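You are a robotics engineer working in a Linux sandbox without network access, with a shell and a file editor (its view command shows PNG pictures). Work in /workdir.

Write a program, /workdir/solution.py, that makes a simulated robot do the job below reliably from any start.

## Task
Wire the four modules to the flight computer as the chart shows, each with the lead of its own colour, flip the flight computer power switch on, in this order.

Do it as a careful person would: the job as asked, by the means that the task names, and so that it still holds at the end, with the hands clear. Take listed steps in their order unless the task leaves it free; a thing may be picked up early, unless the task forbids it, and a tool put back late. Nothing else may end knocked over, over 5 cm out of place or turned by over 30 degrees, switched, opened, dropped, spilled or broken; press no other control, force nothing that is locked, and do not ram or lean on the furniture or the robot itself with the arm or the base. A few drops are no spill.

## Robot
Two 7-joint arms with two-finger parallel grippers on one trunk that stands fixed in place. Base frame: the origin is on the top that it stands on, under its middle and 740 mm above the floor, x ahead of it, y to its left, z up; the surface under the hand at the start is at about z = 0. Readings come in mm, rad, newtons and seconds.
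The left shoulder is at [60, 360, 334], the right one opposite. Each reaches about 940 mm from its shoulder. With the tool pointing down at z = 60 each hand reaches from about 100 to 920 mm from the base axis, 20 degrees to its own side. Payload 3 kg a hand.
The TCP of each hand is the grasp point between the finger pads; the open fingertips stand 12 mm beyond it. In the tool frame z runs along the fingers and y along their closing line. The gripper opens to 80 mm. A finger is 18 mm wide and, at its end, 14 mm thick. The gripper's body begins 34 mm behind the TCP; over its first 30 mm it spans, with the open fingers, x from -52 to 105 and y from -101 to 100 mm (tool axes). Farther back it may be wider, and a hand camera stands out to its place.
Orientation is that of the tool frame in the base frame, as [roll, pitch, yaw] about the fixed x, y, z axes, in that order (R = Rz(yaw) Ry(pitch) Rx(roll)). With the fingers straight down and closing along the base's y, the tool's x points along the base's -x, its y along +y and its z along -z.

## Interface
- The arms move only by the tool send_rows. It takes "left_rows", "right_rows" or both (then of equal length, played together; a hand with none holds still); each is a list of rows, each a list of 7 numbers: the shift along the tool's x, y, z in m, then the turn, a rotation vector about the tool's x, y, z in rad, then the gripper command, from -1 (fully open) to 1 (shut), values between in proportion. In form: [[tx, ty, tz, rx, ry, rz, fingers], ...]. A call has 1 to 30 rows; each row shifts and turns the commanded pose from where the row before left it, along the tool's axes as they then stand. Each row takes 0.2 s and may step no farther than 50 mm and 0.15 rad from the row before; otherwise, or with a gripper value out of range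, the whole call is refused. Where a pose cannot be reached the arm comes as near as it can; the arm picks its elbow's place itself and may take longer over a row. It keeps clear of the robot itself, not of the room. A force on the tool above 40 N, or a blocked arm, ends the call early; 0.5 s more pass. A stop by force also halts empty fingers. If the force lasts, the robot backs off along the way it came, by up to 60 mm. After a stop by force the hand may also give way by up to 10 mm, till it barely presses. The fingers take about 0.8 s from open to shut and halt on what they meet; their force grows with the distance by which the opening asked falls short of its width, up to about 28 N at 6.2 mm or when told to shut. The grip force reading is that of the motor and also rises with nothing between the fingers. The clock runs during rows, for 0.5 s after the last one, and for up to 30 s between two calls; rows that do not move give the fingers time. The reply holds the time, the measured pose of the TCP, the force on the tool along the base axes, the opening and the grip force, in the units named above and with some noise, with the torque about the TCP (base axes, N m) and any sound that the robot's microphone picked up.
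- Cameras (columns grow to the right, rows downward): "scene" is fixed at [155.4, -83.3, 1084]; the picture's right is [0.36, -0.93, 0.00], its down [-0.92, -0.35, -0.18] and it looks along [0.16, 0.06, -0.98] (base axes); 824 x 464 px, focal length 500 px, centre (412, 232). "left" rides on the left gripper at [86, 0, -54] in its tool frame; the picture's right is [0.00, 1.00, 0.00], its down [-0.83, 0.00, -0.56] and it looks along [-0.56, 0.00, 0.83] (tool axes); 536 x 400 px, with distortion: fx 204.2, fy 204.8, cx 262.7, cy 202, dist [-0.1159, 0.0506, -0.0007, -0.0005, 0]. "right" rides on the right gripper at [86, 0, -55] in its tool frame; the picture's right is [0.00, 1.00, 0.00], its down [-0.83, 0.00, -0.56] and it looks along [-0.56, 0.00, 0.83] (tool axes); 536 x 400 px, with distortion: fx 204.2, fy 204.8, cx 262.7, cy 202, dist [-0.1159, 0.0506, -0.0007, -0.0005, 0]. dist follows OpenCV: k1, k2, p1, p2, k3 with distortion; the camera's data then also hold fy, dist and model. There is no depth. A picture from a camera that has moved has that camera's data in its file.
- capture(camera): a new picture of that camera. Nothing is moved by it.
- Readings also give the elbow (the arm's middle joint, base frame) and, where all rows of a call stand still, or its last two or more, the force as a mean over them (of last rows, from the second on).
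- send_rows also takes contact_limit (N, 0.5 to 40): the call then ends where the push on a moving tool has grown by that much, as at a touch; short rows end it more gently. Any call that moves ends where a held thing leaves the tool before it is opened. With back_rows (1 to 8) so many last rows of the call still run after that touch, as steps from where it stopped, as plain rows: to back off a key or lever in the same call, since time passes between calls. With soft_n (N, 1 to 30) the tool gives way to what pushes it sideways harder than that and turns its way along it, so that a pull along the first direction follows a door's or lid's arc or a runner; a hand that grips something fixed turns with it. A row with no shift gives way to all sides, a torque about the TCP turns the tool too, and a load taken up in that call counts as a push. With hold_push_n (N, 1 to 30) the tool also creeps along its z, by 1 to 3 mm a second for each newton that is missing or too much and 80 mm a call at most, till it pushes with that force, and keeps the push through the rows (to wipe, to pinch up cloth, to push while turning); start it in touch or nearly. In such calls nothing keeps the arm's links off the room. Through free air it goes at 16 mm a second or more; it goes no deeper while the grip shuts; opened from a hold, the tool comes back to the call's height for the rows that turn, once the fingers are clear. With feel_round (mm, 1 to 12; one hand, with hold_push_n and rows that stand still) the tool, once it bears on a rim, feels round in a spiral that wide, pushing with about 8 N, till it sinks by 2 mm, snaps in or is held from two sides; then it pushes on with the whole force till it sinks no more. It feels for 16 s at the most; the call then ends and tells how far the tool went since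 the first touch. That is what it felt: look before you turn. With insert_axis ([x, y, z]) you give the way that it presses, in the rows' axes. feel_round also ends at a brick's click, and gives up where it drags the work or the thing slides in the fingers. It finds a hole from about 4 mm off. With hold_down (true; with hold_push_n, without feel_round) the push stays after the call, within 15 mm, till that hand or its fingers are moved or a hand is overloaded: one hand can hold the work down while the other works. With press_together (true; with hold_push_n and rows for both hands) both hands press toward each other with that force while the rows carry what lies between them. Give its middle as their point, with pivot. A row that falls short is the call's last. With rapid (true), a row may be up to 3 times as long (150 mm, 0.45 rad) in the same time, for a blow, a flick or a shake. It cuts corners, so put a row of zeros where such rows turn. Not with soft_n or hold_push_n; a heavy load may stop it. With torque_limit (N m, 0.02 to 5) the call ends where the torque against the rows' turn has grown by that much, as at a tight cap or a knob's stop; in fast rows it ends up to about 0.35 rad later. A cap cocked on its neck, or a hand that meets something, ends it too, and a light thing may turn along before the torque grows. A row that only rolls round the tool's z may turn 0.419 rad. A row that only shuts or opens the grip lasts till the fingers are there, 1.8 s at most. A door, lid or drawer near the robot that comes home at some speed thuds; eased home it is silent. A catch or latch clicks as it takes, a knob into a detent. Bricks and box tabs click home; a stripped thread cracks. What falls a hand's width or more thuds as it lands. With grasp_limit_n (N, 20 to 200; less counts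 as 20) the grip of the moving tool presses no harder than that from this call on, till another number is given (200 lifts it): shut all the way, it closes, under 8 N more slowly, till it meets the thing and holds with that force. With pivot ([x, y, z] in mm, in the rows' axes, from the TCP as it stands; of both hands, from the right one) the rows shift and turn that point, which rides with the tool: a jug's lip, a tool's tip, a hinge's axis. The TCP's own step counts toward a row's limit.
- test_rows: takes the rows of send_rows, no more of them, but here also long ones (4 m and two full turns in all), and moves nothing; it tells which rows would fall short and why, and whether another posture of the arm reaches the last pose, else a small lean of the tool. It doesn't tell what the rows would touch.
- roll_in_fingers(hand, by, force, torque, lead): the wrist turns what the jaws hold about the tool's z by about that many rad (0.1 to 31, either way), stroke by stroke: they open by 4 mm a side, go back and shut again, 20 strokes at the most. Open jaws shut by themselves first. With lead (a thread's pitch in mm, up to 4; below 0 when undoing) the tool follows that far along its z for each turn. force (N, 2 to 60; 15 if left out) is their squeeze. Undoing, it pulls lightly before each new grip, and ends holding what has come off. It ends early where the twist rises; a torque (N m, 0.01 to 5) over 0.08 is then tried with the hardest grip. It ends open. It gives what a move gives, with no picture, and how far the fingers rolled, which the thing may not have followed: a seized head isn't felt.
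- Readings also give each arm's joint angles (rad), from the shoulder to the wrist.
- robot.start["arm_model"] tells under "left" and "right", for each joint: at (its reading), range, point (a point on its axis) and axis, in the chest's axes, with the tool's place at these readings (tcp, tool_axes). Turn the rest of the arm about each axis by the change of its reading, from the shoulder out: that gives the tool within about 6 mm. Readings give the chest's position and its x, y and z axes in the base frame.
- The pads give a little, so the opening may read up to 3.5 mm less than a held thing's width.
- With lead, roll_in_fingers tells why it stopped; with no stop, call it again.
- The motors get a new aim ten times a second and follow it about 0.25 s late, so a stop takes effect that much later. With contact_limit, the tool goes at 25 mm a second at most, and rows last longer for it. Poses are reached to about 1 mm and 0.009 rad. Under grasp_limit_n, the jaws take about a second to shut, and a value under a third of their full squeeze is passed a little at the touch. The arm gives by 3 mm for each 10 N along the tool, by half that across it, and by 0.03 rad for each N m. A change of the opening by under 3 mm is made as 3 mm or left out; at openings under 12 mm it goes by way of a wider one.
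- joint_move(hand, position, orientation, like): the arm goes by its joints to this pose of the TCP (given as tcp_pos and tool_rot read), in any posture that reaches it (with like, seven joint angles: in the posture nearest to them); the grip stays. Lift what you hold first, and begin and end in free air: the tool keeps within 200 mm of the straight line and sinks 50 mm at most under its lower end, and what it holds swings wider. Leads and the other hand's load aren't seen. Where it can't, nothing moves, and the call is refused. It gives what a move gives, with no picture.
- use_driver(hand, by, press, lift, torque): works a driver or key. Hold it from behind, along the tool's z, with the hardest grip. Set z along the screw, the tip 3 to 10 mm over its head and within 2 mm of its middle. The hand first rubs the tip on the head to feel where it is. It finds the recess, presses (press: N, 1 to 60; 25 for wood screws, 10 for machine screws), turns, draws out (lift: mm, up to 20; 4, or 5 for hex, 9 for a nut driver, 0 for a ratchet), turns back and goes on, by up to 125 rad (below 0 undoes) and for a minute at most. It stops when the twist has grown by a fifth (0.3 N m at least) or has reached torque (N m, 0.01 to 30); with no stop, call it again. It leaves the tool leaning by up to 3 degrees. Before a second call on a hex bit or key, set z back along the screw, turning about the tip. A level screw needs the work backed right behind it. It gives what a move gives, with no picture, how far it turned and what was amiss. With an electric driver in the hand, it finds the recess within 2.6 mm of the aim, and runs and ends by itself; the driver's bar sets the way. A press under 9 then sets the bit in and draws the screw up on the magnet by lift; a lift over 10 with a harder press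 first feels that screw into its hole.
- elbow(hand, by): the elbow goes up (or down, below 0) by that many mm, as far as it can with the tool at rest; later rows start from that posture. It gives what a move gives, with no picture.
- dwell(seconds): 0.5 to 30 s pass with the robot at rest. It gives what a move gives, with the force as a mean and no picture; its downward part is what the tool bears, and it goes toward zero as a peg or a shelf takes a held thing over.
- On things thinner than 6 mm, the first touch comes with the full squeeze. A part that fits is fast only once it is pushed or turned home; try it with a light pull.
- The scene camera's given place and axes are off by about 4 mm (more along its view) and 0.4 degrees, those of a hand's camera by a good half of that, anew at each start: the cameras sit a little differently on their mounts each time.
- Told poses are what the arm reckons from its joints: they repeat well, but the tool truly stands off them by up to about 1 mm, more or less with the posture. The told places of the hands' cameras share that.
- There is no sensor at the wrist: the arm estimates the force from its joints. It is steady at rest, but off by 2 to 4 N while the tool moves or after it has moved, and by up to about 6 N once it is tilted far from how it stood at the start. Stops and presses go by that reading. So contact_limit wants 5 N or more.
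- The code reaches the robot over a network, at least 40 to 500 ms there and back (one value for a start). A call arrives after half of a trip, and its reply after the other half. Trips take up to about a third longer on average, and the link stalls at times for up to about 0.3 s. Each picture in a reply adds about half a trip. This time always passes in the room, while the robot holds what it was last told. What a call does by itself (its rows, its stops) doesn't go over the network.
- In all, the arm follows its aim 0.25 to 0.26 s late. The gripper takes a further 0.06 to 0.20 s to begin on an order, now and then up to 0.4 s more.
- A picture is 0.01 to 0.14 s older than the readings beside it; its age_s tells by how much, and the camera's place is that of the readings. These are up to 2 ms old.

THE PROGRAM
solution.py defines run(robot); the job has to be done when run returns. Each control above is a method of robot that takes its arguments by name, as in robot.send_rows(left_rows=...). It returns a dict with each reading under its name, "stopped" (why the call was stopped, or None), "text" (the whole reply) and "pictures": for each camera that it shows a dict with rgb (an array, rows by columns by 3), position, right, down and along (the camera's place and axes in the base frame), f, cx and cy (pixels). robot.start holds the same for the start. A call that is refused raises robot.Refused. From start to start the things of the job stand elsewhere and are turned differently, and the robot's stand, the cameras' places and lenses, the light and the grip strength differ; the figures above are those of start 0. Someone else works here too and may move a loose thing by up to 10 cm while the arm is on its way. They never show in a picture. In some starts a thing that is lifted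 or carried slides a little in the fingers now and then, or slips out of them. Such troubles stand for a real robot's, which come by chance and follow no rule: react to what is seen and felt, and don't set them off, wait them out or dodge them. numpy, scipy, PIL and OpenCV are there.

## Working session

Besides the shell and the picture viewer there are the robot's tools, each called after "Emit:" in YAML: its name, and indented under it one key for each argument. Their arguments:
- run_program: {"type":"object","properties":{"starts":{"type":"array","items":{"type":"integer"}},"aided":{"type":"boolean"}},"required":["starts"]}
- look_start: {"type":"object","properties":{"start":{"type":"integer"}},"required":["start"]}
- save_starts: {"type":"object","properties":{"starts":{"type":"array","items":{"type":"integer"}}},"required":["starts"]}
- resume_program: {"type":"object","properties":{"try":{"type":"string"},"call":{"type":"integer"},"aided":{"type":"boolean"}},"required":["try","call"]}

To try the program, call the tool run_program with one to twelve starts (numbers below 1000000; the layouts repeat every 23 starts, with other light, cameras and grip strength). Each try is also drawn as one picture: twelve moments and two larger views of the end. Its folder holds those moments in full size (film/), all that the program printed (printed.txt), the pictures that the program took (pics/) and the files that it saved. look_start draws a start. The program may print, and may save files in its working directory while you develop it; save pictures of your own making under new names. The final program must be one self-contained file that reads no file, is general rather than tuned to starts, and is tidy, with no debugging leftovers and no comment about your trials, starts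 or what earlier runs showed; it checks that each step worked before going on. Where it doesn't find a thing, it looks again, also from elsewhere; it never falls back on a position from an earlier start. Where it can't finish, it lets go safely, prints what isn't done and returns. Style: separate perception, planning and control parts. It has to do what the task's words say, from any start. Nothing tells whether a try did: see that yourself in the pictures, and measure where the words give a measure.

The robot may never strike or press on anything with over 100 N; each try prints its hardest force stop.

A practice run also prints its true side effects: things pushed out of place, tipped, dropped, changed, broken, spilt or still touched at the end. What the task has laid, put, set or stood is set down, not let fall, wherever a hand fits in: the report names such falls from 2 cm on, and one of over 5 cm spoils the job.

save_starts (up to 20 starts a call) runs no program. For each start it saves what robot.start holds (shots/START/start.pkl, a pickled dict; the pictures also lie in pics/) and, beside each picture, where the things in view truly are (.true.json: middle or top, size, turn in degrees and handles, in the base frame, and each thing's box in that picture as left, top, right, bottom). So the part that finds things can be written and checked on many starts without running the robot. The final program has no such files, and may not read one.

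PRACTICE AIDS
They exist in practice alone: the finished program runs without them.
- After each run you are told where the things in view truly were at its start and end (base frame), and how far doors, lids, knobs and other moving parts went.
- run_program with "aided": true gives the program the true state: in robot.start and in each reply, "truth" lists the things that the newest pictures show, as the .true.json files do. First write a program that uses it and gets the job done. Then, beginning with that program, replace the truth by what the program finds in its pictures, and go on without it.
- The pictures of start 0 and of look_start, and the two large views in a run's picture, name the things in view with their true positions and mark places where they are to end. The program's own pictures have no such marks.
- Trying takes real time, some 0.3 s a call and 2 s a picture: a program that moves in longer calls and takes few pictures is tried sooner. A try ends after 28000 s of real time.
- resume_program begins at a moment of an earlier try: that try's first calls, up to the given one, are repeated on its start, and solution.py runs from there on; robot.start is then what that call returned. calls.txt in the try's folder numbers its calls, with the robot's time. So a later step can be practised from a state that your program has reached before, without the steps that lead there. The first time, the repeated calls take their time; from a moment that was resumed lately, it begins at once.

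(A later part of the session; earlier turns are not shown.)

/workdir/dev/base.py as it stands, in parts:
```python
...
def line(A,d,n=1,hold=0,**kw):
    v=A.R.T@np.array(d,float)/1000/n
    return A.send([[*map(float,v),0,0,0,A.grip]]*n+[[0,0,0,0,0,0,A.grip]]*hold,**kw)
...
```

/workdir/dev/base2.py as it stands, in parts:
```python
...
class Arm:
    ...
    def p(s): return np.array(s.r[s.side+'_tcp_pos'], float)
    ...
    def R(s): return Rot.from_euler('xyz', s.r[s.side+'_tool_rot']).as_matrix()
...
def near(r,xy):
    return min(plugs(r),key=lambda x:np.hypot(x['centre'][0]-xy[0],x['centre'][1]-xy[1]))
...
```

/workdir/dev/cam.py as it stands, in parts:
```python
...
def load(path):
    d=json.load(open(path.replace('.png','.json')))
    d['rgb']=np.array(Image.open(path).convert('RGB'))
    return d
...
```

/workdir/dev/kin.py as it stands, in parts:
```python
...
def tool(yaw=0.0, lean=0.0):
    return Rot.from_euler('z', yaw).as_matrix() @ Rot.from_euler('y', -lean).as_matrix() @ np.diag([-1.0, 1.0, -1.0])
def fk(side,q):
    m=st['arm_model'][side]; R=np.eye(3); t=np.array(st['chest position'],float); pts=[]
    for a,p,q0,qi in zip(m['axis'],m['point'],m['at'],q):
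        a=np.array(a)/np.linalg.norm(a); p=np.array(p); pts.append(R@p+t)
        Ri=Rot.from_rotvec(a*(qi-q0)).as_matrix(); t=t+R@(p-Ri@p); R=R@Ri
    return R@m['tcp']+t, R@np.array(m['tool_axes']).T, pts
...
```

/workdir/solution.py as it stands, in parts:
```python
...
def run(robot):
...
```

```bash
mkdir -p /workdir/src; cd /workdir; cat > src/a_geometry.py <<'E'
"""Wire the four modules to the flight computer as the chart shows, then switch it on.

Lengths are in mm and angles in rad.  Everything is found with the two hand cameras.
The file has four parts: geometry, perception, planning and control; run() is at its end.
"""
import itertools
from dataclasses import dataclass, field

import cv2
import numpy as np
from scipy.ndimage import distance_transform_edt, map_coordinates
from scipy.optimize import least_squares
from scipy.sparse.csgraph import dijkstra
from scipy.spatial.distance import cdist
from scipy.spatial.transform import Rotation

# =============================================================================================
# Geometry: frames, and the dimensions of the hand and of the parts
# =============================================================================================


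class Frame:
    """A rigid pose.  Calling it maps points from its own axes to those of its parent."""

    def __init__(self, p=(0, 0, 0), R=np.eye(3)):
        self.p, self.R = np.array(p, float), np.array(R, float)

    def __call__(self, points):
        return np.asarray(points, float) @ self.R.T + self.p

    def __matmul__(self, other):
        return Frame(self(other.p), self.R @ other.R)

    @property
    def inv(self):
        return Frame(-self.R.T @ self.p, self.R.T)

    @property
    def yaw(self):
        return np.arctan2(self.R[1, 0], self.R[0, 0])

    def nudged(self, twist):
        """This pose shifted by twist[:3] and turned by twist[3:], both in its own axes."""
        return self @ Frame(twist[:3], Rotation.from_rotvec(twist[3:]).as_matrix())

    def shifted(self, by):
        """This pose shifted along its parent's axes."""
        return Frame(self.p + by, self.R)

    def at_height(self, z):
        return Frame((*self.p[:2], z), self.R)


def level(p, yaw=0.0):
    """An upright frame at p whose x axis has the given heading."""
    return Frame(p, Rotation.from_euler('z', yaw).as_matrix())


def hand(p, yaw=0.0, lean=0.0):
    """A tool pose with the fingers down, the camera behind and the fingertips leaning ahead."""
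    return Frame(p, Rotation.from_euler('ZY', (yaw, -lean)).as_matrix() @ np.diag([-1.0, 1.0, -1.0]))


def box(x, y, z):
    """The corners of a box, from its ranges along the axes."""
    return np.array(list(itertools.product(x, y, z)), float)


def wrap(angle):
    return (angle + np.pi) % (2 * np.pi) - np.pi


# The hand, in the tool frame.
FULL_OPENING = 80.0
FINGERTIP = 12.0                    # how far the fingertips stand beyond the TCP
FINGER_HALF_WIDTH = 9.0
FINGER_THICKNESS = 14.0
PALM = box((-31, 31), (-101, 101), (-75, -34))


def finger_parts(opening):
    """The corners of the convex pieces that make up both fingers."""
    w = opening / 2
    tip = box((-9, 9), (w, w + FINGER_THICKNESS), (-6, FINGERTIP))
    link = np.r_[box((-9, 9), (w + 4, w + 16), (-5,)), box((-12, 12), (w + 17, w + 37), (-25, -36))]
    return [part * (1, sign, 1) for part in (tip, link) for sign in (1, -1)]


# A plug, in a frame at the middle of its body with x toward its nose.
PLUG_HALF = np.array([14.0, 10.0, 7.0])
PLUG_CHAMFER = 1.5
PLUG_BODY = np.concatenate([box(*np.outer(PLUG_HALF - PLUG_CHAMFER * (1 - axis), (-1, 1))) for axis in np.eye(3)])
NOSE_TIP = 23.0
BOOT_END = -24.0
PLUG_BOOT = np.r_[box((-14,), (-4, 4), (-4, 4)), box((BOOT_END,), (-3, 3), (-3, 3))]
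CABLE_RADIUS = 2.0

# The rig, in a frame on the table under the middle of the computer's front, with x into it.
PORTS = 'ABCDEF'
PORT_Y = np.linspace(80.0, -80.0, len(PORTS))
SOCKET_Z = 24.0
COMPUTER = box((0, 100), (-101, 101), (0, 51))
FRONT_LABEL_Z, FRONT_LABEL_SIZE = 41.0, (13.0, 13.0)
TOP_LABEL_X, TOP_LABEL_Z, TOP_LABEL_SIZE = 9.5, 50.3, (14.0, 14.0)
MODULE_LABEL_Z, MODULE_LABEL_SIZE = 39.0, (44.0, 9.0)
MODULE = box((0, 66), (-35, 35), (0, 48))
MODULE_HEAD = box((4, 62), (-31, 31), (48, 80))
E
cat > src/b_perception.py <<'E'


# =============================================================================================
# Perception
# =============================================================================================

# For each colour: its hue in degrees and the least saturation, with the table taken as grey.
COLOURS = {'red': (2, 0.25), 'yellow': (42, 0.27), 'green': (135, 0.19), 'blue': (224, 0.30)}
HUE_TOLERANCE = {'red': 20, 'yellow': 20, 'green': 38, 'blue': 25}
LEVEL_AXES = np.array([[0, -1.0, 0], [-1.0, 0, 0]])      # right and down on a level face
FRONT_AXES = np.array([[0, -1.0, 0], [0, 0, -1.0]])      # right and down on a front face


def sample(image, uv):
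    """The image's values at pixel positions of any shape, 0 outside of it."""
    return map_coordinates(image.astype(np.float32, copy=False), [uv[..., 1], uv[..., 0]], order=1)


class View:
    """One picture of a hand camera, with the geometry to look up points of the room in it."""

    def __init__(self, picture, tool, opening):
        self.rgb = np.asarray(picture['rgb'])[..., :3].astype(np.float32)
        self.told = Frame(picture['position'], np.transpose([picture[k] for k in ('right', 'down', 'along')]))
        self.focal = np.array([picture['f'], picture.get('fy', picture['f'])])
        self.centre = np.array([picture['cx'], picture['cy']])
        self.distortion = np.array(picture.get('dist', np.zeros(5)), float)
        self.tool, self.opening = tool, opening
        self.adjust(np.zeros(6), np.full(3, 170.0))

    def adjust(self, mount, grey):
        """Take in the camera's error on its mount and the colour that the table has in it."""
        self.pose = self.told.nudged(mount)
        self.image = self.rgb / grey.astype(np.float32)
        self.white = self.image.min(2)
        self.hsv = cv2.cvtColor(cv2.GaussianBlur(self.image, (0, 0), 0.6), cv2.COLOR_RGB2HSV)
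        palm = np.linspace(PALM[5], PALM[7], 15)
        self.blocked = self.cover([self.tool(part) for part in finger_parts(self.opening)])
        edge = self.project(self.tool(palm))
        self.blocked |= np.arange(len(self.rgb))[:, None] > np.interp(np.arange(self.rgb.shape[1]), *edge.T) - 4
        return self

    def project(self, points, pose=None):
        q = (pose or self.pose).inv(points)
        depth = np.maximum(q[..., 2], 1e-3)
        x, y = np.clip(q[..., 0] / depth, -2.5, 2.5), np.clip(q[..., 1] / depth, -2.5, 2.5)
        k1, k2, p1, p2, k3 = self.distortion
        r2 = x * x + y * y
        gain = 1 + r2 * (k1 + r2 * (k2 + r2 * k3))
        xy = np.stack([x * gain + 2 * p1 * x * y + p2 * (r2 + 2 * x * x),
                       y * gain + p1 * (r2 + 2 * y * y) + 2 * p2 * x * y], -1)
        return xy * self.focal + self.centre

    def cover(self, solids, margin=1):
        """The pixels that these convex solids cover."""
        mask = np.zeros(self.rgb.shape[:2], np.uint8)
        for corners in solids:
            points = np.concatenate([corners] + [(corners[:, None] * t + corners * (1 - t)).reshape(-1, 3)
                                                 for t in (0.25, 0.5)])
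            cv2.fillConvexPoly(mask, cv2.convexHull(np.round(self.project(points)).astype(np.int32)), 1)
        return cv2.dilate(mask, np.ones((2 * margin + 1,) * 2, np.uint8)) > 0

    def sees(self, points):
        """Which of the points lie in the picture and are not behind the hand."""
        return sample(~self.blocked, self.project(points)) > 0.99

    def tint(self, colour):
        """How strongly each pixel has this colour; 1 is the threshold."""
        hue, least = COLOURS[colour]
        off = np.abs((self.hsv[..., 0] - hue + 180) % 360 - 180)
        value = self.hsv[..., 2]
        fit = np.clip((HUE_TOLERANCE[colour] - off) / 8 + 0.5, 0, 1)
        return fit * self.hsv[..., 1] * value / (value + 0.1) / least

    def patch(self, image, middle, axes, size, scale):
        """The image on a rectangle in the room, at scale pixels a millimetre."""
        i, j = (np.arange(-round(s * scale / 2), round(s * scale / 2) + 1) / scale for s in size)
        uv = self.project(middle + i[None, :, None] * axes[0] + j[:, None, None] * axes[1]).astype(np.float32)
        return cv2.remap(image.astype(np.float32, copy=False), uv[..., 0], uv[..., 1], cv2.INTER_LINEAR)


def table_grey(view):
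    """The colour of the bare table in this picture."""
    below = np.r_[view.pose.p[:2], 0]
    pixels = view.patch(view.rgb, below, LEVEL_AXES, (500, 200), 0.25).reshape(-1, 3)
    return np.median(pixels[pixels.min(1) > 30], axis=0)


# --------------------------------------------------------------------------------- the rig

@dataclass
class Rig:
    """The computer's frame, and the place of each module along its front line."""
    frame: Frame
    modules: dict = field(default_factory=dict)

    def seat(self, y):
        """The pose of a plug that is home in the socket at y."""
        return self.frame @ Frame((-PLUG_HALF[0], y, SOCKET_Z))

    def solids(self):
        parts = [COMPUTER] + [part + (0, y, 0) for y in self.modules.values() for part in (MODULE, MODULE_HEAD)]
        return [self.frame(part) for part in parts]


def label_template(size, scale, offsets=(0.0,), border=2.0):
    """White labels with dark print, at these offsets in a row on a darker ground."""
    half = np.array([max(offsets) + size[0] / 2, size[1] / 2]) + border
    i, j = (np.arange(-round(h * scale), round(h * scale) + 1) / scale for h in half)
    across = size[0] / 2 - np.abs(i[:, None] - np.array(offsets)).min(1)
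    inside = np.minimum(across[None, :], size[1] / 2 - np.abs(j)[:, None])
    template = np.clip(inside * scale + 0.5, 0, 1) - 0.55 * np.clip((inside - 2.0) * scale + 0.5, 0, 1)
    return cv2.GaussianBlur(template.astype(np.float32), (0, 0), max(0.4 * scale, 0.8))


def match(view, middle, axes, template, scale, reach):
    """Where on a plane the template fits best, within reach of middle; and how well."""
    size = (np.array(template.shape[::-1]) - 1) / scale + 2 * np.array(reach)
    scores = cv2.matchTemplate(view.patch(view.white, middle, axes, size, scale), template, cv2.TM_CCOEFF_NORMED)
    j, i = np.unravel_index(scores.argmax(), scores.shape)
    if not (0 < i < scores.shape[1] - 1 and 0 < j < scores.shape[0] - 1):
        return middle, 0.0
    peak = [n + 0.5 * (a - c) / min(a - 2 * b + c, -1e-9)
            for n, (a, b, c) in ((i, scores[j, i - 1:i + 2]), (j, scores[j - 1:j + 2, i]))]
    return middle + (np.array(peak) - (np.array(scores.shape[::-1]) - 1) / 2) / scale @ axes, scores[j, i]


def find_label_row(view, near, reach, yaws):
    """The computer's frame from the row of port letters on its top, and the match's score."""
    template = label_template(TOP_LABEL_SIZE, 1.0, PORT_Y, border=8.0)
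    found = []
    for yaw in yaws:
        axes = LEVEL_AXES @ level((0, 0, 0), yaw).R.T
        place, score = match(view, np.r_[near[:2], TOP_LABEL_Z], axes, template, 1.0, reach)
        found.append((level(place, yaw) @ Frame((-TOP_LABEL_X, 0, -TOP_LABEL_Z)), score))
    return max(found, key=lambda f: f[1])


def find_computer(views):
    """The computer's frame, roughly, or None."""
    found = [find_label_row(v, v.tool.p, (400, 250), np.radians(np.arange(-30, 31, 2))) for v in views]
    frame, score = max(found, key=lambda f: f[1])
    return frame if score > 0.5 else None


def find_label(view, middle, axes, size, reach):
    """The true middle of the label that is expected here, in its plane; or None."""
    corners = middle + box((-0.5, 0.5), (-0.5, 0.5), (0,))[:, :2] * size @ axes
    ray = middle - view.pose.p
    if not view.sees(corners).all() or abs(np.cross(*axes) @ ray) < 0.35 * np.linalg.norm(ray):
        return None
    place, score = match(view, middle, axes, label_template(size, 4.0), 4.0, reach)
    return place if score > 0.6 else None


def calibrate(views, frame, grey):
    """A camera's error on its mount and the computer's frame, from the port labels; or None."""
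    labels = [((0, y, FRONT_LABEL_Z), FRONT_AXES, FRONT_LABEL_SIZE) for y in PORT_Y]
    labels += [((TOP_LABEL_X, y, TOP_LABEL_Z), LEVEL_AXES, TOP_LABEL_SIZE) for y in PORT_Y]
    spread = np.r_[[3.0] * 3, [0.006] * 3, 50.0, 50.0, 0.6, 0.1]
    x = np.zeros(10)

    def placed(x):
        return level(frame.p * (1, 1, 0) + x[6:9], frame.yaw + x[9])

    def misses(x):
        pixels = [v.project(placed(x)(point), v.told.nudged(x[:6])) - uv for v, point, uv in seen]
        return np.r_[np.ravel(pixels), 0.2 * x / spread]

    for first in (True, False, False):
        seen = []
        for view in views:
            view.adjust(x[:6], grey)
            guess = placed(x)
            if first:
                guess = find_label_row(view, guess((TOP_LABEL_X, 0, 0)), (15, 15), [guess.yaw])[0]
            for point, axes, size in labels[len(PORT_Y) * first:]:
                place = find_label(view, guess(point), axes @ guess.R.T, size, (4, 4))
                if place is not None:
                    seen.append((view, point, view.project(place)))
        if len({id(view) for view, _, _ in seen}) < 3:
            return None
        fit = least_squares(misses, x, loss='soft_l1', f_scale=0.3, x_scale=spread)
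        x = fit.x
    note('calib', len(seen), np.median(np.abs(fit.fun[:-10])))
    return (x[:6], placed(x)) if np.median(np.abs(fit.fun[:-10])) < 0.4 else None


def find_modules(views, frame):
    """The place of each module along the front line, by the colour and label of its front."""
    axes = FRONT_AXES @ frame.R.T
    reach, found = 500, {}
    for colour in COLOURS:
        best = 0.0
        for view in views:
            front = view.patch(view.tint(colour) > 1, frame((0, 0, 16)), axes, (2 * reach, 24), 1.0).mean(0)
            filled = np.convolve(front, np.ones(61) / 61, 'same')
            y = reach - np.mean(np.flatnonzero(filled > 0.95 * filled.max())) if filled.max() > 0.6 else 0
            if abs(y) < COMPUTER[:, 1].max():
                continue
            middle = frame((0, y, MODULE_LABEL_Z))
            place = find_label(view, middle, axes, MODULE_LABEL_SIZE, (25, 6))
            weight = 1 / np.linalg.norm(middle - view.pose.p)
            if place is not None and weight > best:
                best, found[colour] = weight, frame.inv(place)[1]
                note('module', colour, frame.inv(place))
    return found
E
cat > dev/lib.py <<'E'
import sys,pickle,glob,numpy as np,cv2
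from PIL import Image
np.set_printoptions(precision=2,suppress=True,linewidth=170)
VERB=[False]
def note(*a):
    if VERB[0]: print('   ',*a)
for f in sorted(glob.glob('/workdir/src/[a-w]_*.py')): exec(compile(open(f).read(),f,'exec'))
def save(im,f='/workdir/v/a.png'): Image.fromarray(np.clip(im,0,255).astype(np.uint8)).save(f)
E
cat > dev/u1.py <<'E'
exec(open('/workdir/dev/lib.py').read())
VERB[0]=len(sys.argv)>1
Q={}
for k in range(12):
    log=pickle.load(open(f'runs/013_start{k}/log.pkl','rb'))
    y0=[t for l in log for t in l['truth'] if 'switch' in t['name']][0]['centre'][1]+70
    V=[View(l['pic'],Frame(l['p'],l['R']),80) for l in log]
    g={l['side']:table_grey(v) for l,v in zip(log[:2],V)}
    for l,v in zip(log,V): v.adjust(np.zeros(6),g[l['side']])
    f=find_computer(V[:2])
    print(k,y0,None if f is None else (f.p,round(f.yaw,3)))
    if f is None: f=level((455,y0,0))
    for side in g:
        r=calibrate([v for l,v in zip(log,V) if l['side']==side and l['tag']=='cal'],f,g[side])
        if r is None: print('  fail'); continue
        m,fr=r; Q[k,side]=(m,g[side],fr.p,fr.yaw)
        vs=[v.adjust(m,g[side]) for l,v in zip(log,V) if l['side']==side and l['tag']!='chart']
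        print('  ',side[0],m[:3],np.degrees(m[3:]),fr.p-[455,y0,0],round(np.degrees(fr.yaw),2),{a:round(float(b),1) for a,b in find_modules(vs,fr).items()})
pickle.dump(Q,open('dev/Q.pkl','wb'))
E
time python3 dev/u1.py
```

```text
0 0.0 (array([ 147.05, -154.33,    0.  ]), np.float64(-0.524))
  fail
  fail
1 0.0 (array([  91.02, -120.85,    0.  ]), np.float64(-0.489))
  fail
  fail
2 0.0 (array([141.24, 652.36,   0.  ]), np.float64(-0.244))
  fail
  fail
3 0.0 (array([ 172.1, -173.6,    0. ]), np.float64(-0.524))
  fail
  fail
4 100.0 (array([ 103.47, -126.67,    0.  ]), np.float64(-0.489))
  fail
  fail
5 0.0 (array([  99.71, -126.2 ,    0.  ]), np.float64(-0.454))
  fail
  fail
6 0.0 (array([227.69, 631.81,   0.  ]), np.float64(-0.489))
  fail
  fail
7 50.0 (array([ 45.83, 117.7 ,   0.  ]), np.float64(-0.454))
  fail
  fail
8 0.0 (array([236.  , 643.97,   0.  ]), np.float64(-0.489))
  fail
  fail
9 100.0 (array([ 48.45, 165.29,   0.  ]), np.float64(-0.489))
  fail
  fail
10 0.0 (array([-64.92,  39.51,   0.  ]), np.float64(-0.524))
  fail
  fail
11 0.0 (array([215.38, 642.36,  -0.  ]), np.float64(-0.419))
  fail
  fail
real	0m36.251s
user	0m34.708s
sys	0m1.774s
```

```bash
cd /workdir; python3 - <<'E'
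s=open('src/b_perception.py').read()
s=s.replace("""    template = label_template(TOP_LABEL_SIZE, 1.0, PORT_Y, border=8.0)
""","""    template = label_template(TOP_LABEL_SIZE, 1.0, PORT_Y, border=8.0)[8:-8]
""")
s=s.replace("(400, 250), np.radians(np.arange(-30, 31, 2))","(400, 250), np.radians(np.arange(-30, 31, 3))")
s=s.replace("    frame, score = max(found, key=lambda f: f[1])\n","    frame, score = max(found, key=lambda f: f[1])\n    note('row', [(f.p, s) for f, s in found])\n")
open('src/b_perception.py','w').write(s)
E
time python3 dev/u1.py 1 | grep -v "module\|calib"
```

```text
    row [(array([ 60.56, -97.47,   0.  ]), np.float32(1.0)), (array([  21.64, -363.27,    0.  ]), np.float32(1.0))]
0 0.0 (array([ 60.56, -97.47,   0.  ]), np.float64(-0.524))
  fail
  fail
    row [(array([ 58.85, -70.95,   0.  ]), np.float32(1.0)), (array([270.35, 222.28,   0.  ]), np.float32(1.0))]
1 0.0 (array([ 58.85, -70.95,   0.  ]), np.float64(-0.524))
  fail
  fail
    row [(array([54.16, 19.47,  0.  ]), np.float32(1.0)), (array([  33.56, -371.49,    0.  ]), np.float32(1.0))]
2 0.0 (array([54.16, 19.47,  0.  ]), np.float64(-0.524))
  fail
  fail
    row [(array([  78.09, -105.47,    0.  ]), np.float32(1.0)), (array([  59.93, -536.83,    0.  ]), np.float32(1.0))]
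3 0.0 (array([  78.09, -105.47,    0.  ]), np.float64(-0.524))
  fail
  fail
    row [(array([  77.01, -106.78,    0.  ]), np.float32(1.0)), (array([ 120.71, -583.76,    0.  ]), np.float32(1.0))]
4 100.0 (array([  77.01, -106.78,    0.  ]), np.float64(-0.524))
  fail
  fail
    row [(array([ 103.34, -126.63,    0.  ]), np.float32(1.0)), (array([ 127.8 , -586.27,    0.  ]), np.float32(1.0))]
5 0.0 (array([ 103.34, -126.63,    0.  ]), np.float64(-0.471))
  fail
  fail
    row [(array([ 60.33, -90.4 ,   0.  ]), np.float32(1.0)), (array([  34.12, -510.13,    0.  ]), np.float32(1.0))]
6 0.0 (array([ 60.33, -90.4 ,   0.  ]), np.float64(-0.524))
  fail
  fail
    row [(array([  77.49, -110.99,    0.  ]), np.float32(1.0)), (array([  21.08, -314.86,    0.  ]), np.float32(1.0))]
7 50.0 (array([  77.49, -110.99,    0.  ]), np.float64(-0.524))
  fail
  fail
    row [(array([  82.38, -118.41,    0.  ]), np.float32(1.0)), (array([  63.8 , -519.76,    0.  ]), np.float32(1.0))]
8 0.0 (array([  82.38, -118.41,    0.  ]), np.float64(-0.524))
  fail
  fail
    row [(array([  69.59, -102.67,    0.  ]), np.float32(1.0)), (array([  53.91, -508.14,    0.  ]), np.float32(1.0))]
9 100.0 (array([  69.59, -102.67,    0.  ]), np.float64(-0.524))
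  fail
  fail
    row [(array([  84.41, -119.38,    0.  ]), np.float32(1.0)), (array([  83.56, -553.81,    0.  ]), np.float32(1.0))]
10 0.0 (array([  84.41, -119.38,    0.  ]), np.float64(-0.524))
  fail
  fail
    row [(array([  86.44, -112.26,    0.  ]), np.float32(1.0)), (array([280.92, 220.6 ,   0.  ]), np.float32(1.0))]
11 0.0 (array([  86.44, -112.26,    0.  ]), np.float64(-0.524))
  fail
  fail
real	0m27.054s
user	0m25.508s
sys	0m1.387s
```

```bash
cd /workdir; python3 - <<'E'
s=open('src/b_perception.py').read()
s=s.replace("""    scores = cv2.matchTemplate(view.patch(view.white, middle, axes, size, scale), template, cv2.TM_CCOEFF_NORMED)
""","""    patch, template = view.patch(view.white, middle, axes, size, scale), template - template.mean()
    mean, square = (cv2.matchTemplate(p, np.ones_like(template), cv2.TM_CCORR) / template.size
                    for p in (patch, patch * patch))
    contrast = np.sqrt(np.maximum(square - mean * mean, 0) + 0.03 ** 2)
    scores = cv2.matchTemplate(patch, template, cv2.TM_CCORR) / (template.size * template.std() * contrast)
""")
s=s.replace("[(f.p, s) for f, s in found]","[(f.p.round(0).tolist(), round(float(s),2)) for f, s in found]")
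open('src/b_perception.py','w').write(s)
E
time python3 dev/u1.py 1 | grep -v "module\|calib"
```

```text
    row [([454.0, -24.0, 0.0], 0.41), ([458.0, 28.0, 0.0], 0.45)]
0 0.0 None
   l [ 0.34  1.61 -3.76] [-0.37  0.05 -0.04] [ 0.19 -0.06 -0.27] 0.1 {'red': 309.6, 'yellow': 189.6, 'green': -189.7}
   r [1.84 1.64 0.43] [-0.26  0.19 -0.19] [-0.29  0.63  0.86] -0.17 {'green': -190.0, 'blue': -310.2}
    row [([453.0, -65.0, 0.0], 0.43), ([214.0, -7.0, 0.0], 0.36)]
1 0.0 None
   l [ 1.85 -0.83 -1.  ] [-0.25 -0.2   0.02] [-1.08  0.45  0.21] -0.35 {'red': 310.1, 'green': -190.4}
   r [ 1.17 -0.36 -3.72] [ 0.16 -0.08  0.06] [-1.39  0.39  0.39] -0.34 {'green': -190.8, 'blue': -309.5}
    row [([446.0, -29.0, 0.0], 0.47), ([438.0, -5.0, 0.0], 0.43)]
2 0.0 None
   l [-0.07  0.18 -5.09] [-0.16  0.06 -0.51] [-0.76 -0.47 -0.55] 0.16 {'red': 309.6, 'yellow': 189.6, 'green': -189.9}
   r [-0.81  1.16  0.92] [ 0.01 -0.02 -0.01] [-0.16  0.46  1.81] 0.11 {'green': -190.3, 'blue': -311.1}
    row [([456.0, -36.0, 0.0], 0.43), ([434.0, -10.0, 0.0], 0.41)]
3 0.0 None
   l [-2.05  0.04  2.1 ] [-0.09  0.2  -0.08] [0.03 0.82 0.06] 0.0 {'red': 310.0, 'yellow': 189.6, 'green': -190.0}
   r [-0.35 -1.82  0.56] [ 0.11  0.54 -0.02] [-1.17 -0.73  0.05] 0.18 {'green': -189.9, 'blue': -310.4}
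    row [([436.0, 139.0, 0.0], 0.53), ([456.0, 103.0, 0.0], 0.86)]
4 100.0 (array([456.42, 102.94,   0.  ]), np.float64(0.0))
   l [-0.74 -0.59  1.65] [-0.02 -0.28 -0.21] [-0.48  1.49  0.44] 0.13 {'red': 310.0, 'green': -190.0}
   r [ 0.54 -0.47  3.42] [-0.18 -0.04  0.07] [-0.36  0.01  0.04] -0.21 {'green': -190.4, 'blue': -309.8}
    row [([452.0, -2.0, 0.0], 0.46), ([203.0, -17.0, -0.0], 0.39)]
5 0.0 None
   l [ 3.09  0.2  -1.69] [-0.18  0.27 -0.2 ] [ 0.03 -0.35  0.01] 0.15 {'red': 309.8, 'yellow': 189.8, 'green': -189.6}
   r [-1.68  1.25 -4.97] [ 0.07  0.03 -0.01] [-1.01  0.25 -0.02] 0.1 {'green': -189.8, 'blue': -310.4}
    row [([434.0, 6.0, 0.0], 0.45), ([456.0, 29.0, 0.0], 0.4)]
6 0.0 None
   l [-0.22 -1.16  3.11] [-0.52  0.04 -0.16] [-0.48 -0.15  0.01] -0.01 {'red': 310.3, 'yellow': 189.7, 'green': -189.8}
   r [-0.83  2.25 -2.17] [ 0.01  0.09 -0.07] [0.45 0.73 0.34] -0.08 {'yellow': 189.9, 'green': -189.9, 'blue': -310.3}
    row [([448.0, 50.0, 0.0], 0.4), ([455.0, 53.0, 0.0], 0.76)]
7 50.0 (array([455.27,  53.42,   0.  ]), np.float64(0.0))
   l [ 1.72  0.59 -1.06] [ 0.31 -0.13 -0.19] [-0.26  0.04 -0.35] 0.02 {'red': 309.9, 'green': -189.9}
   r [-0.29 -1.23  2.88] [-0.34  0.08  0.01] [ 0.34  0.47 -0.27] 0.05 {'yellow': 189.8, 'green': -189.7, 'blue': -310.1}
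    row [([442.0, 7.0, 0.0], 0.48), ([452.0, 93.0, 0.0], 0.41)]
8 0.0 None
   l [-3.61 -2.44  4.76] [ 0.01 -0.01  0.36] [-0.13 -0.96 -0.69] 0.13 {'red': 309.5, 'yellow': 189.9, 'green': -189.7}
   r [ 0.14 -1.56 -1.61] [-0.11  0.08  0.01] [-1.16 -0.3  -0.93] 0.17 {'green': -189.7, 'blue': -310.1}
    row [([435.0, 163.0, 0.0], 0.5), ([453.0, 99.0, 0.0], 0.88)]
9 100.0 (array([453.18,  99.48,   0.  ]), np.float64(0.0))
   l [ 3.91 -1.16 -1.67] [-0.33 -0.    0.19] [-0.06 -0.43 -0.74] -0.36 {'red': 310.4, 'yellow': 189.8, 'green': -189.3}
   r [-2.06  1.6  -2.09] [ 0.04  0.26 -0.17] [-0.58  0.69  0.59] 0.16 {'yellow': 190.0, 'green': -189.8, 'blue': -310.5}
    row [([468.0, -2.0, 0.0], 0.39), ([432.0, -10.0, 0.0], 0.38)]
10 0.0 None
   l [ 1.95 -0.15 -1.86] [ 0.11  0.19 -0.09] [-0.99  0.83  0.14] -0.07 {'red': 310.4, 'yellow': 190.0, 'green': -190.1}
   r [-0.47 -2.39 -2.21] [-0.25 -0.1  -0.  ] [-0.61 -0.95 -0.15] -0.07 {'green': -189.9, 'blue': -309.7}
    row [([460.0, -33.0, 0.0], 0.42), ([457.0, 25.0, 0.0], 0.4)]
11 0.0 None
   l [0.03 0.16 2.07] [-0.03  0.17 -0.06] [-0.87 -0.13 -0.27] -0.09 {'red': 310.1, 'yellow': 189.8, 'green': -189.9}
   r [2.26 1.83 0.39] [-0.13  0.06  0.15] [ 0.33  0.68 -0.57] -0.07 {'green': -190.2, 'blue': -310.2}
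real	0m54.392s
user	0m51.603s
sys	0m2.790s
```

```bash
cd /workdir; python3 - <<'E'
s=open('src/b_perception.py').read()
s=s.replace("    note('row', [(f.p.round(0).tolist(), round(float(s),2)) for f, s in found])\n","")
s=s.replace("return frame if score > 0.5 else None","return frame if score > 0.62 else None")
s=s.replace("""        hue, least = COLOURS[colour]
        off = np.abs((self.hsv[..., 0] - hue + 180) % 360 - 180)
        value = self.hsv[..., 2]
        fit = np.clip((HUE_TOLERANCE[colour] - off) / 8 + 0.5, 0, 1)
        return fit * self.hsv[..., 1] * value / (value + 0.1) / least
""","""        if colour not in self.tints:
            hue, tolerance, least = COLOURS[colour]
            off = np.abs((self.hsv[..., 0] - hue + 180) % 360 - 180)
            value = self.hsv[..., 2]
            fit = np.clip((tolerance - off) / 8 + 0.5, 0, 1)
            self.tints[colour] = fit * self.hsv[..., 1] * value / (value + 0.1) / least
        return self.tints[colour]
""")
s=s.replace("""        palm = np.linspace""","""        self.tints = {}
        palm = np.linspace""")
s=s.replace("""# For each colour: its hue in degrees and the least saturation, with the table taken as grey.
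COLOURS = {'red': (2, 0.25), 'yellow': (42, 0.27), 'green': (135, 0.19), 'blue': (224, 0.30)}
HUE_TOLERANCE = {'red': 20, 'yellow': 20, 'green': 38, 'blue': 25}
""","""# Each colour's hue and its tolerance in degrees, and its least saturation; the table counts as grey.
COLOURS = {'red': (2, 20, 0.25), 'yellow': (42, 20, 0.27), 'green': (135, 38, 0.19), 'blue': (224, 25, 0.30)}
""")
open('src/b_perception.py','w').write(s)
E
cat > src/c_perception.py <<'E'


def read_chart(view, frame):
    """The port of each colour, from the lines under the computer's box on the chart; or None."""
    axes = np.array([[0, -1.0, 0], [-0.3, 0, -0.954]]) @ frame.R.T
    flat = lambda image: view.patch(image, frame((185, 0, 230)), axes, (640, 360), 2.0)
    value = flat(view.hsv[..., 2])
    paper = cv2.dilate(cv2.blur(flat(view.white), (5, 5)), np.ones((121, 121), np.uint8))
    coloured = np.max([flat(view.tint(colour)) for colour in COLOURS], axis=0) > 1.4
    dark = ((value < 0.55 * paper) & ~coloured).astype(np.uint8)
    _, _, stats, _ = cv2.connectedComponentsWithStats(cv2.morphologyEx(dark, cv2.MORPH_OPEN, np.ones((3, 3))))
    for left, top, width, height, area in stats[1:]:
        if not (120 < width < 460 and 1.5 < width / height < 3.5 and area > 0.5 * width * height):
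            continue
        band = np.s_[top + height + round(0.03 * width):top + height + round(0.12 * width), left:left + width]
        places = {}
        for colour in COLOURS:
            line = flat(view.tint(colour))[band].sum(0) / (0.09 * width)
            if line.max() > 0.6:
                across = np.median(np.flatnonzero(line > 0.6 * line.max())) / width
                places[colour] = (across - 0.5) / 0.147 + (len(PORTS) - 1) / 2
        note('chart', {c: round(float(p), 2) for c, p in places.items()})
        ports = {colour: round(p) for colour, p in places.items() if abs(p - round(p)) < 0.35}
        if len(set(ports.values()) & set(range(len(PORTS)))) == len(COLOURS):
            return ports
    return None


# ------------------------------------------------------------------------------------ plugs

def outline_marks(view, colour, pose, body, reach):
    """Points of a plug's outline, its normals in the picture, and where the picture has the edge."""
    corners = view.project(pose(body))
    hull = cv2.convexHull(corners.astype(np.float32), returnPoints=False).ravel()
    points, normals = [], []
    for a, b in zip(hull, np.roll(hull, -1)):
        side = corners[b] - corners[a]
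        count = round(np.linalg.norm(body[b] - body[a]) / 2)
        if np.linalg.norm(side) > 2 and count > 1:
            normal = np.array([side[1], -side[0]]) / np.linalg.norm(side)
            points += [body[a] + (body[b] - body[a]) * (k + 0.5) / count for k in range(count)]
            normals += [normal * np.sign(normal @ (corners[a] - corners.mean(0)))] * count
    points, normals = np.reshape(points, (-1, 3)), np.reshape(normals, (-1, 2))
    uv = view.project(pose(points))
    shown = sample(~(view.blocked | view.cover([pose(PLUG_BOOT)])), uv) > 0.99
    points, normals, uv = points[shown], normals[shown], uv[shown]

    steps = np.arange(-reach - 2, reach + 2.01, 0.25)
    profile = sample(view.tint(colour), uv[:, None] + steps[None, :, None] * normals[:, None])
    sums = np.cumsum(profile, axis=1)
    inner, outer = (sums[:, 8:-8] - sums[:, :-16]) / 8, (sums[:, 15:-1] - sums[:, 7:-9]) / 8
    best = (inner - outer - 0.4 * (steps[8:-8] / reach) ** 2).argmax(1)
    rows = np.arange(len(uv))
    found = (inner[rows, best] > 1.1) & (outer[rows, best] < 0.62 * inner[rows, best])
    return points, normals, np.where(found, (uv * normals).sum(1) + steps[8:-8][best], np.nan)


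def fit_plug(views, colour, guess, spread, body=PLUG_BODY):
    """A plug's pose from its outline, and the share of the outline that agrees with it.

    spread tells how far each of the six parts of the pose may be expected to lie from the guess."""
    spread, twist = np.array(spread, float), np.zeros(6)

    def gaps(twist):
        pose = guess.nudged(twist)
        return np.concatenate([(view.project(pose(points)) * normals).sum(1) - edges
                               for view, (points, normals, edges) in zip(views, marks)])

    for reach in (7, 4, 2, 2):
        marks = [outline_marks(view, colour, guess.nudged(twist), body, reach) for view in views]
        if np.isfinite(gaps(twist)).sum() < 5:
            return guess, 0.0
        robust = lambda t: np.arctan(np.nan_to_num(gaps(t)) * 2 / reach) * reach / 2
        twist = least_squares(lambda t: np.r_[robust(t), t / spread], twist, x_scale=spread, max_nfev=12).x
    return guess.nudged(twist), np.mean(np.abs(np.nan_to_num(gaps(twist), nan=9)) < 1.0)


def plug_heading(view, colour, middle):
    """The heading of a plug, from its shape and from the black boot and the cable behind it."""
    yaws = np.radians(np.arange(0, 360, 6))
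    poses = [level(middle, yaw) for yaw in yaws]
    look = lambda image, points: sample(image, view.project(np.array([pose(points) for pose in poses]))).mean(1)
    own = np.minimum(view.tint(colour), 1.5) / 1.5
    black = np.clip(1 - view.hsv[..., 2] / np.median(look(view.hsv[..., 2], [(0, 25, 0)])), 0, 1) * (1 - own)
    score = (look(own, box((-11, 11), (-7, 7), (6,))) - look(own, box((-8, 0, 8), (-15, 15), (0,)))
             + 1.5 * look(black, box((-21, -18), (0,), (1,))) + look(own, box((-28, -32), (0,), (-1,))))
    return yaws[score.argmax()]


@dataclass
class Plug:
    pose: Frame
    quality: float
    on_side: bool = False


LYING = (20, 20, 0.7, 0.03, 0.04, 0.5)


def measure_plug(views, colour, guess):
    """The plug that lies on the table about here, flat or on its side."""
    flat = Plug(*fit_plug(views, colour, level((*guess.p[:2], PLUG_HALF[2]), guess.yaw), LYING))
    if flat.quality > 0.85:
        return flat
    upright = level((*guess.p[:2], PLUG_HALF[1]), guess.yaw)
    side = Plug(*fit_plug(views, colour, upright, LYING, PLUG_BODY[:, [0, 2, 1]]), on_side=True)
    return side if side.quality > flat.quality + 0.1 else flat


# ------------------------------------------------------------------------------------ leads

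@dataclass
class Lead:
    """What shows of a lead: its cable from end to end, and the loose plug at either end, if seen."""
    cable: np.ndarray
    plugs: list


class TableMap:
    """The table from above, each place taken from the view that shows it best."""
    CELL = 1.5

    def __init__(self, views, solids, x_range, y_range):
        self.views = views
        self.corner = np.array([x_range[0], y_range[0]], float)
        x, y = np.meshgrid(np.arange(*x_range, self.CELL), np.arange(*y_range, self.CELL), indexing='ij')
        ground = np.stack([x, y, np.full_like(x, 4.0)], -1)
        self.tints = {colour: np.zeros(x.shape, np.float32) for colour in COLOURS}
        self.source, least = np.full(x.shape, -1), np.full(x.shape, np.inf)
        for index, view in enumerate(views):
            uv, ray = view.project(ground), ground - view.pose.p
            cost = (ray ** 2).sum(-1) / np.abs(ray[..., 2])
            better = (sample(~(view.blocked | view.cover(solids, 2)), uv) > 0.99) & (cost < least)
            self.source[better], least[better] = index, cost[better]
            for colour in COLOURS:
                self.tints[colour][better] = sample(view.tint(colour), uv[better])
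        self.masks = {colour: tint > 1 for colour, tint in self.tints.items()}
        disc = cv2.getStructuringElement(cv2.MORPH_ELLIPSE, (7, 7))
        self.thick = {colour: cv2.morphologyEx(mask.astype(np.uint8), cv2.MORPH_OPEN, disc)
                      for colour, mask in self.masks.items()}

    def cells(self, points):
        """Pixel positions in the map's arrays."""
        return ((np.asarray(points)[..., :2] - self.corner) / self.CELL)[..., ::-1]

    def places(self, mask):
        return np.argwhere(mask) * self.CELL + self.corner

    def distance_to(self, mask):
        """A function that tells how far points are from the nearest cell of the mask."""
        distances = distance_transform_edt(~mask) * self.CELL if mask.any() else np.full(mask.shape, 1e3)
        return lambda points: sample(distances, self.cells(points))

    def plugs(self, colour):
        """The plugs of this colour that lie in the open."""
        count, blobs, stats, middles = cv2.connectedComponentsWithStats(self.thick[colour])
        found = []
        for k in range(1, count):
            if 250 < stats[k, cv2.CC_STAT_AREA] * self.CELL ** 2 < 1500:
                middle = np.r_[middles[k][::-1] * self.CELL + self.corner, PLUG_HALF[2]]
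                view = self.views[np.bincount(self.source[blobs == k]).argmax()]
                middle += (view.pose.p - middle) * (1, 1, 0) * 3 / view.pose.p[2]
                found.append(measure_plug([view], colour, level(middle, plug_heading(view, colour, middle))))
        note('plugs', colour, [(p.pose.p.round(0).tolist(), round(np.degrees(p.pose.yaw)), round(float(p.quality), 2), p.on_side) for p in found])
        return sorted((plug for plug in found if plug.quality > 0.45), key=lambda plug: -plug.quality)

    def lead(self, colour, seats):
        """The lead of this colour, given the poses of those of its plugs that are home; or None."""
        plugs = self.plugs(colour)[:2 - len(seats)]
        ends = [pose((BOOT_END, 0, 0))[:2] for pose in seats + [plug.pose for plug in plugs]]
        tint = cv2.GaussianBlur(self.tints[colour], (0, 0), 1.0)
        ridge = (tint > 0.7) & (tint > 0.8 * cv2.dilate(tint, np.ones((5, 5), np.uint8)))
        places = self.places(ridge)
        for plug in plugs:
            places = places[(np.abs(plug.pose.inv(np.c_[places, np.zeros(len(places))])[:, :2]) > (22, 14)).any(1)]
        if len(places) < 30:
            return None
        _, group = np.unique(np.floor(places / 4), axis=0, return_inverse=True)
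        group = group.ravel()
        nodes = np.stack([np.bincount(group, axis) / np.bincount(group) for axis in places.T], 1)
        nodes = np.r_[np.reshape(ends, (-1, 2)), nodes]
        gaps = cdist(nodes, nodes)
        costs = np.where(gaps < 70, np.maximum(gaps, gaps ** 2 / 6), 0)

        def farthest(start):
            reach = dijkstra(np.where(gaps < 40, gaps, 0), indices=start)
            return int(np.where(np.isfinite(reach), reach, -1).argmax())

        first = 0 if ends else farthest(int((gaps < 60).sum(1).argmax()))
        last = 1 if len(ends) == 2 else farthest(first)
        before = dijkstra(costs, indices=first, return_predecessors=True)[1]
        if before[last] < 0:
            last, plugs = farthest(first), plugs[:max(0, 1 - len(seats))]
        path = [last]
        while path[-1] != first:
            path.append(before[path[-1]])
        return Lead(even_curve(nodes[path[::-1]]), ([None] * len(seats) + plugs + [None, None])[:2])


def even_curve(points, step=5.0):
    """A smoothed curve through the points, with even steps."""
    along = np.r_[0, np.cumsum(np.linalg.norm(np.diff(points, axis=0), axis=1))]
    curve = np.stack([np.interp(np.arange(0, along[-1] + step / 2, step), along, axis) for axis in points.T], 1)
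    curve[1:-1] = (curve[:-2] + curve[1:-1] + curve[2:]) / 3
    return curve
E
cat >> dev/lib.py <<'E'
def mapimg(T,leads={},s=1):
    im=np.where(T.source[...,None]>=0,200+10*(T.source[...,None]%4),90)*np.ones(3)
    C={'red':(230,0,0),'yellow':(220,170,0),'green':(0,150,0),'blue':(0,60,230)}
    for c,m in T.masks.items(): im[m]=C[c]
    im=np.ascontiguousarray(im.astype(np.uint8))
    for c,l in leads.items():
        if l is None: continue
        cv2.polylines(im,[T.cells(l.cable).round().astype(np.int32)],False,(0,0,0),1)
        for p in l.plugs:
            if p:
                cv2.polylines(im,[T.cells(p.pose(np.array([[-14,-10,0],[-14,10,0],[14,10,0],[26,0,0],[14,-10,0]]))).round().astype(np.int32)],True,(255,0,255) if p.on_side else (0,0,0),1)
    return im[::-1,::-1]
def grid(ims,cols):
    h=max(i.shape[0] for i in ims);w=max(i.shape[1] for i in ims)
    W=np.zeros((h*((len(ims)+cols-1)//cols),w*cols,3),np.uint8)
    for k,i in enumerate(ims): W[k//cols*h:k//cols*h+i.shape[0],k%cols*w:k%cols*w+i.shape[1]]=i
    return W
E
cat > dev/u2.py <<'E'
exec(open('/workdir/dev/lib.py').read())
Q=pickle.load(open('dev/Q.pkl','rb')); ims=[]; E=[]
for k in range(12):
    log=pickle.load(open(f'runs/013_start{k}/log.pkl','rb'))
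    V=[View(l['pic'],Frame(l['p'],l['R']),80).adjust(*Q[k,l['side']][:2]) for l in log]
    rig=Rig(level(*Q[k,'left'][2:]),dict(red=310,yellow=190,green=-190,blue=-310))
    VERB[0]=True
    print(k,read_chart(V[6],rig.frame))
    VERB[0]=False
    T=TableMap(V[:2],rig.solids(),(60,580),(-600,600))
    L={c:T.lead(c,[]) for c in COLOURS}
    ims.append(mapimg(T,L))
    tr=[t for l in log for t in l['truth'] if t['name']=='plug']
    for c,l in L.items():
        for p in l.plugs:
            if p is None: continue
            t=min(tr,key=lambda t:np.linalg.norm(p.pose.p-t['centre']))
            e=np.r_[p.pose.p-t['centre'],np.degrees(wrap(p.pose.yaw-np.radians(t['yaw']+90))),p.quality,p.on_side]; E.append(e)
            if np.abs(e[:2]).max()>3 or abs(e[3])>8 or e[4]<0.7 or e[5]: print('  ',c,t['centre'],e)
print(np.median(E,0),np.median(np.abs(E),0))
save(grid(ims,2))
E
time python3 dev/u2.py
```

```text
    chart {'red': 3.96, 'yellow': 0.01, 'green': 4.93, 'blue': 1.99}
0 {'red': 4, 'yellow': 0, 'green': 5, 'blue': 2}
   blue [427.0, -52.0, 7.0] [3.6  4.02 0.04 0.98 0.97 0.  ]
    chart {'red': 3.95, 'yellow': 0.02, 'green': 4.92, 'blue': 1.99}
1 {'red': 4, 'yellow': 0, 'green': 5, 'blue': 2}
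    chart {'red': 3.96, 'yellow': 0.03, 'green': 4.97, 'blue': 2.01}
2 {'red': 4, 'yellow': 0, 'green': 5, 'blue': 2}
    chart {'red': 3.98, 'yellow': 0.03, 'green': 4.95, 'blue': 2.0}
3 {'red': 4, 'yellow': 0, 'green': 5, 'blue': 2}
   yellow [477.0, -376.0, 7.0] [  1.55  -2.47  -0.   173.41   0.96   0.  ]
   green [418.0, 304.0, 7.0] [ 1.65  2.06 -0.01 -4.03  0.68  0.  ]
    chart {'red': 3.96, 'yellow': 0.03, 'green': 4.96, 'blue': 2.0}
4 {'red': 4, 'yellow': 0, 'green': 5, 'blue': 2}
   green [419.0, 443.0, 7.0] [-1.78  3.77 -0.08 -6.06  0.82  0.  ]
   green [399.0, 321.0, 7.0] [-0.28 -0.01  3.03 -3.25  0.67  1.  ]
    chart {'red': 3.96, 'yellow': 0.03, 'green': 4.96, 'blue': 2.0}
5 {'red': 4, 'yellow': 0, 'green': 5, 'blue': 2}
   green [376.0, 291.0, 7.0] [2.92 0.65 0.   1.04 0.69 0.  ]
    chart {'red': 3.96, 'yellow': 0.0, 'green': 4.95, 'blue': 2.0}
6 {'red': 4, 'yellow': 0, 'green': 5, 'blue': 2}
   yellow [415.0, -294.0, 7.0] [ 3.48 -0.24  0.07  0.95  1.    0.  ]
    chart {'red': 3.97, 'yellow': 0.03, 'green': 4.96, 'blue': 2.01}
7 {'red': 4, 'yellow': 0, 'green': 5, 'blue': 2}
    chart {'red': 3.95, 'yellow': 0.04, 'green': 4.93, 'blue': 2.0}
8 {'red': 4, 'yellow': 0, 'green': 5, 'blue': 2}
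   blue [455.0, -241.0, 7.0] [-3.    0.65  0.02 -4.18  0.98  0.  ]
    chart {}
    chart {'red': 3.94, 'yellow': -0.02, 'green': 4.94, 'blue': 1.98}
9 {'red': 4, 'yellow': 0, 'green': 5, 'blue': 2}
    chart {}
    chart {'red': 3.96, 'yellow': 0.01, 'green': 4.94, 'blue': 1.99}
10 {'red': 4, 'yellow': 0, 'green': 5, 'blue': 2}
    chart {'red': 3.96, 'yellow': 0.02, 'green': 4.97, 'blue': 2.0}
11 {'red': 4, 'yellow': 0, 'green': 5, 'blue': 2}
[ 0.36 -0.   -0.02  0.41  1.    0.  ] [0.95 0.71 0.06 1.17 1.   0.  ]
real	0m22.829s
user	0m18.860s
sys	0m2.478s
```

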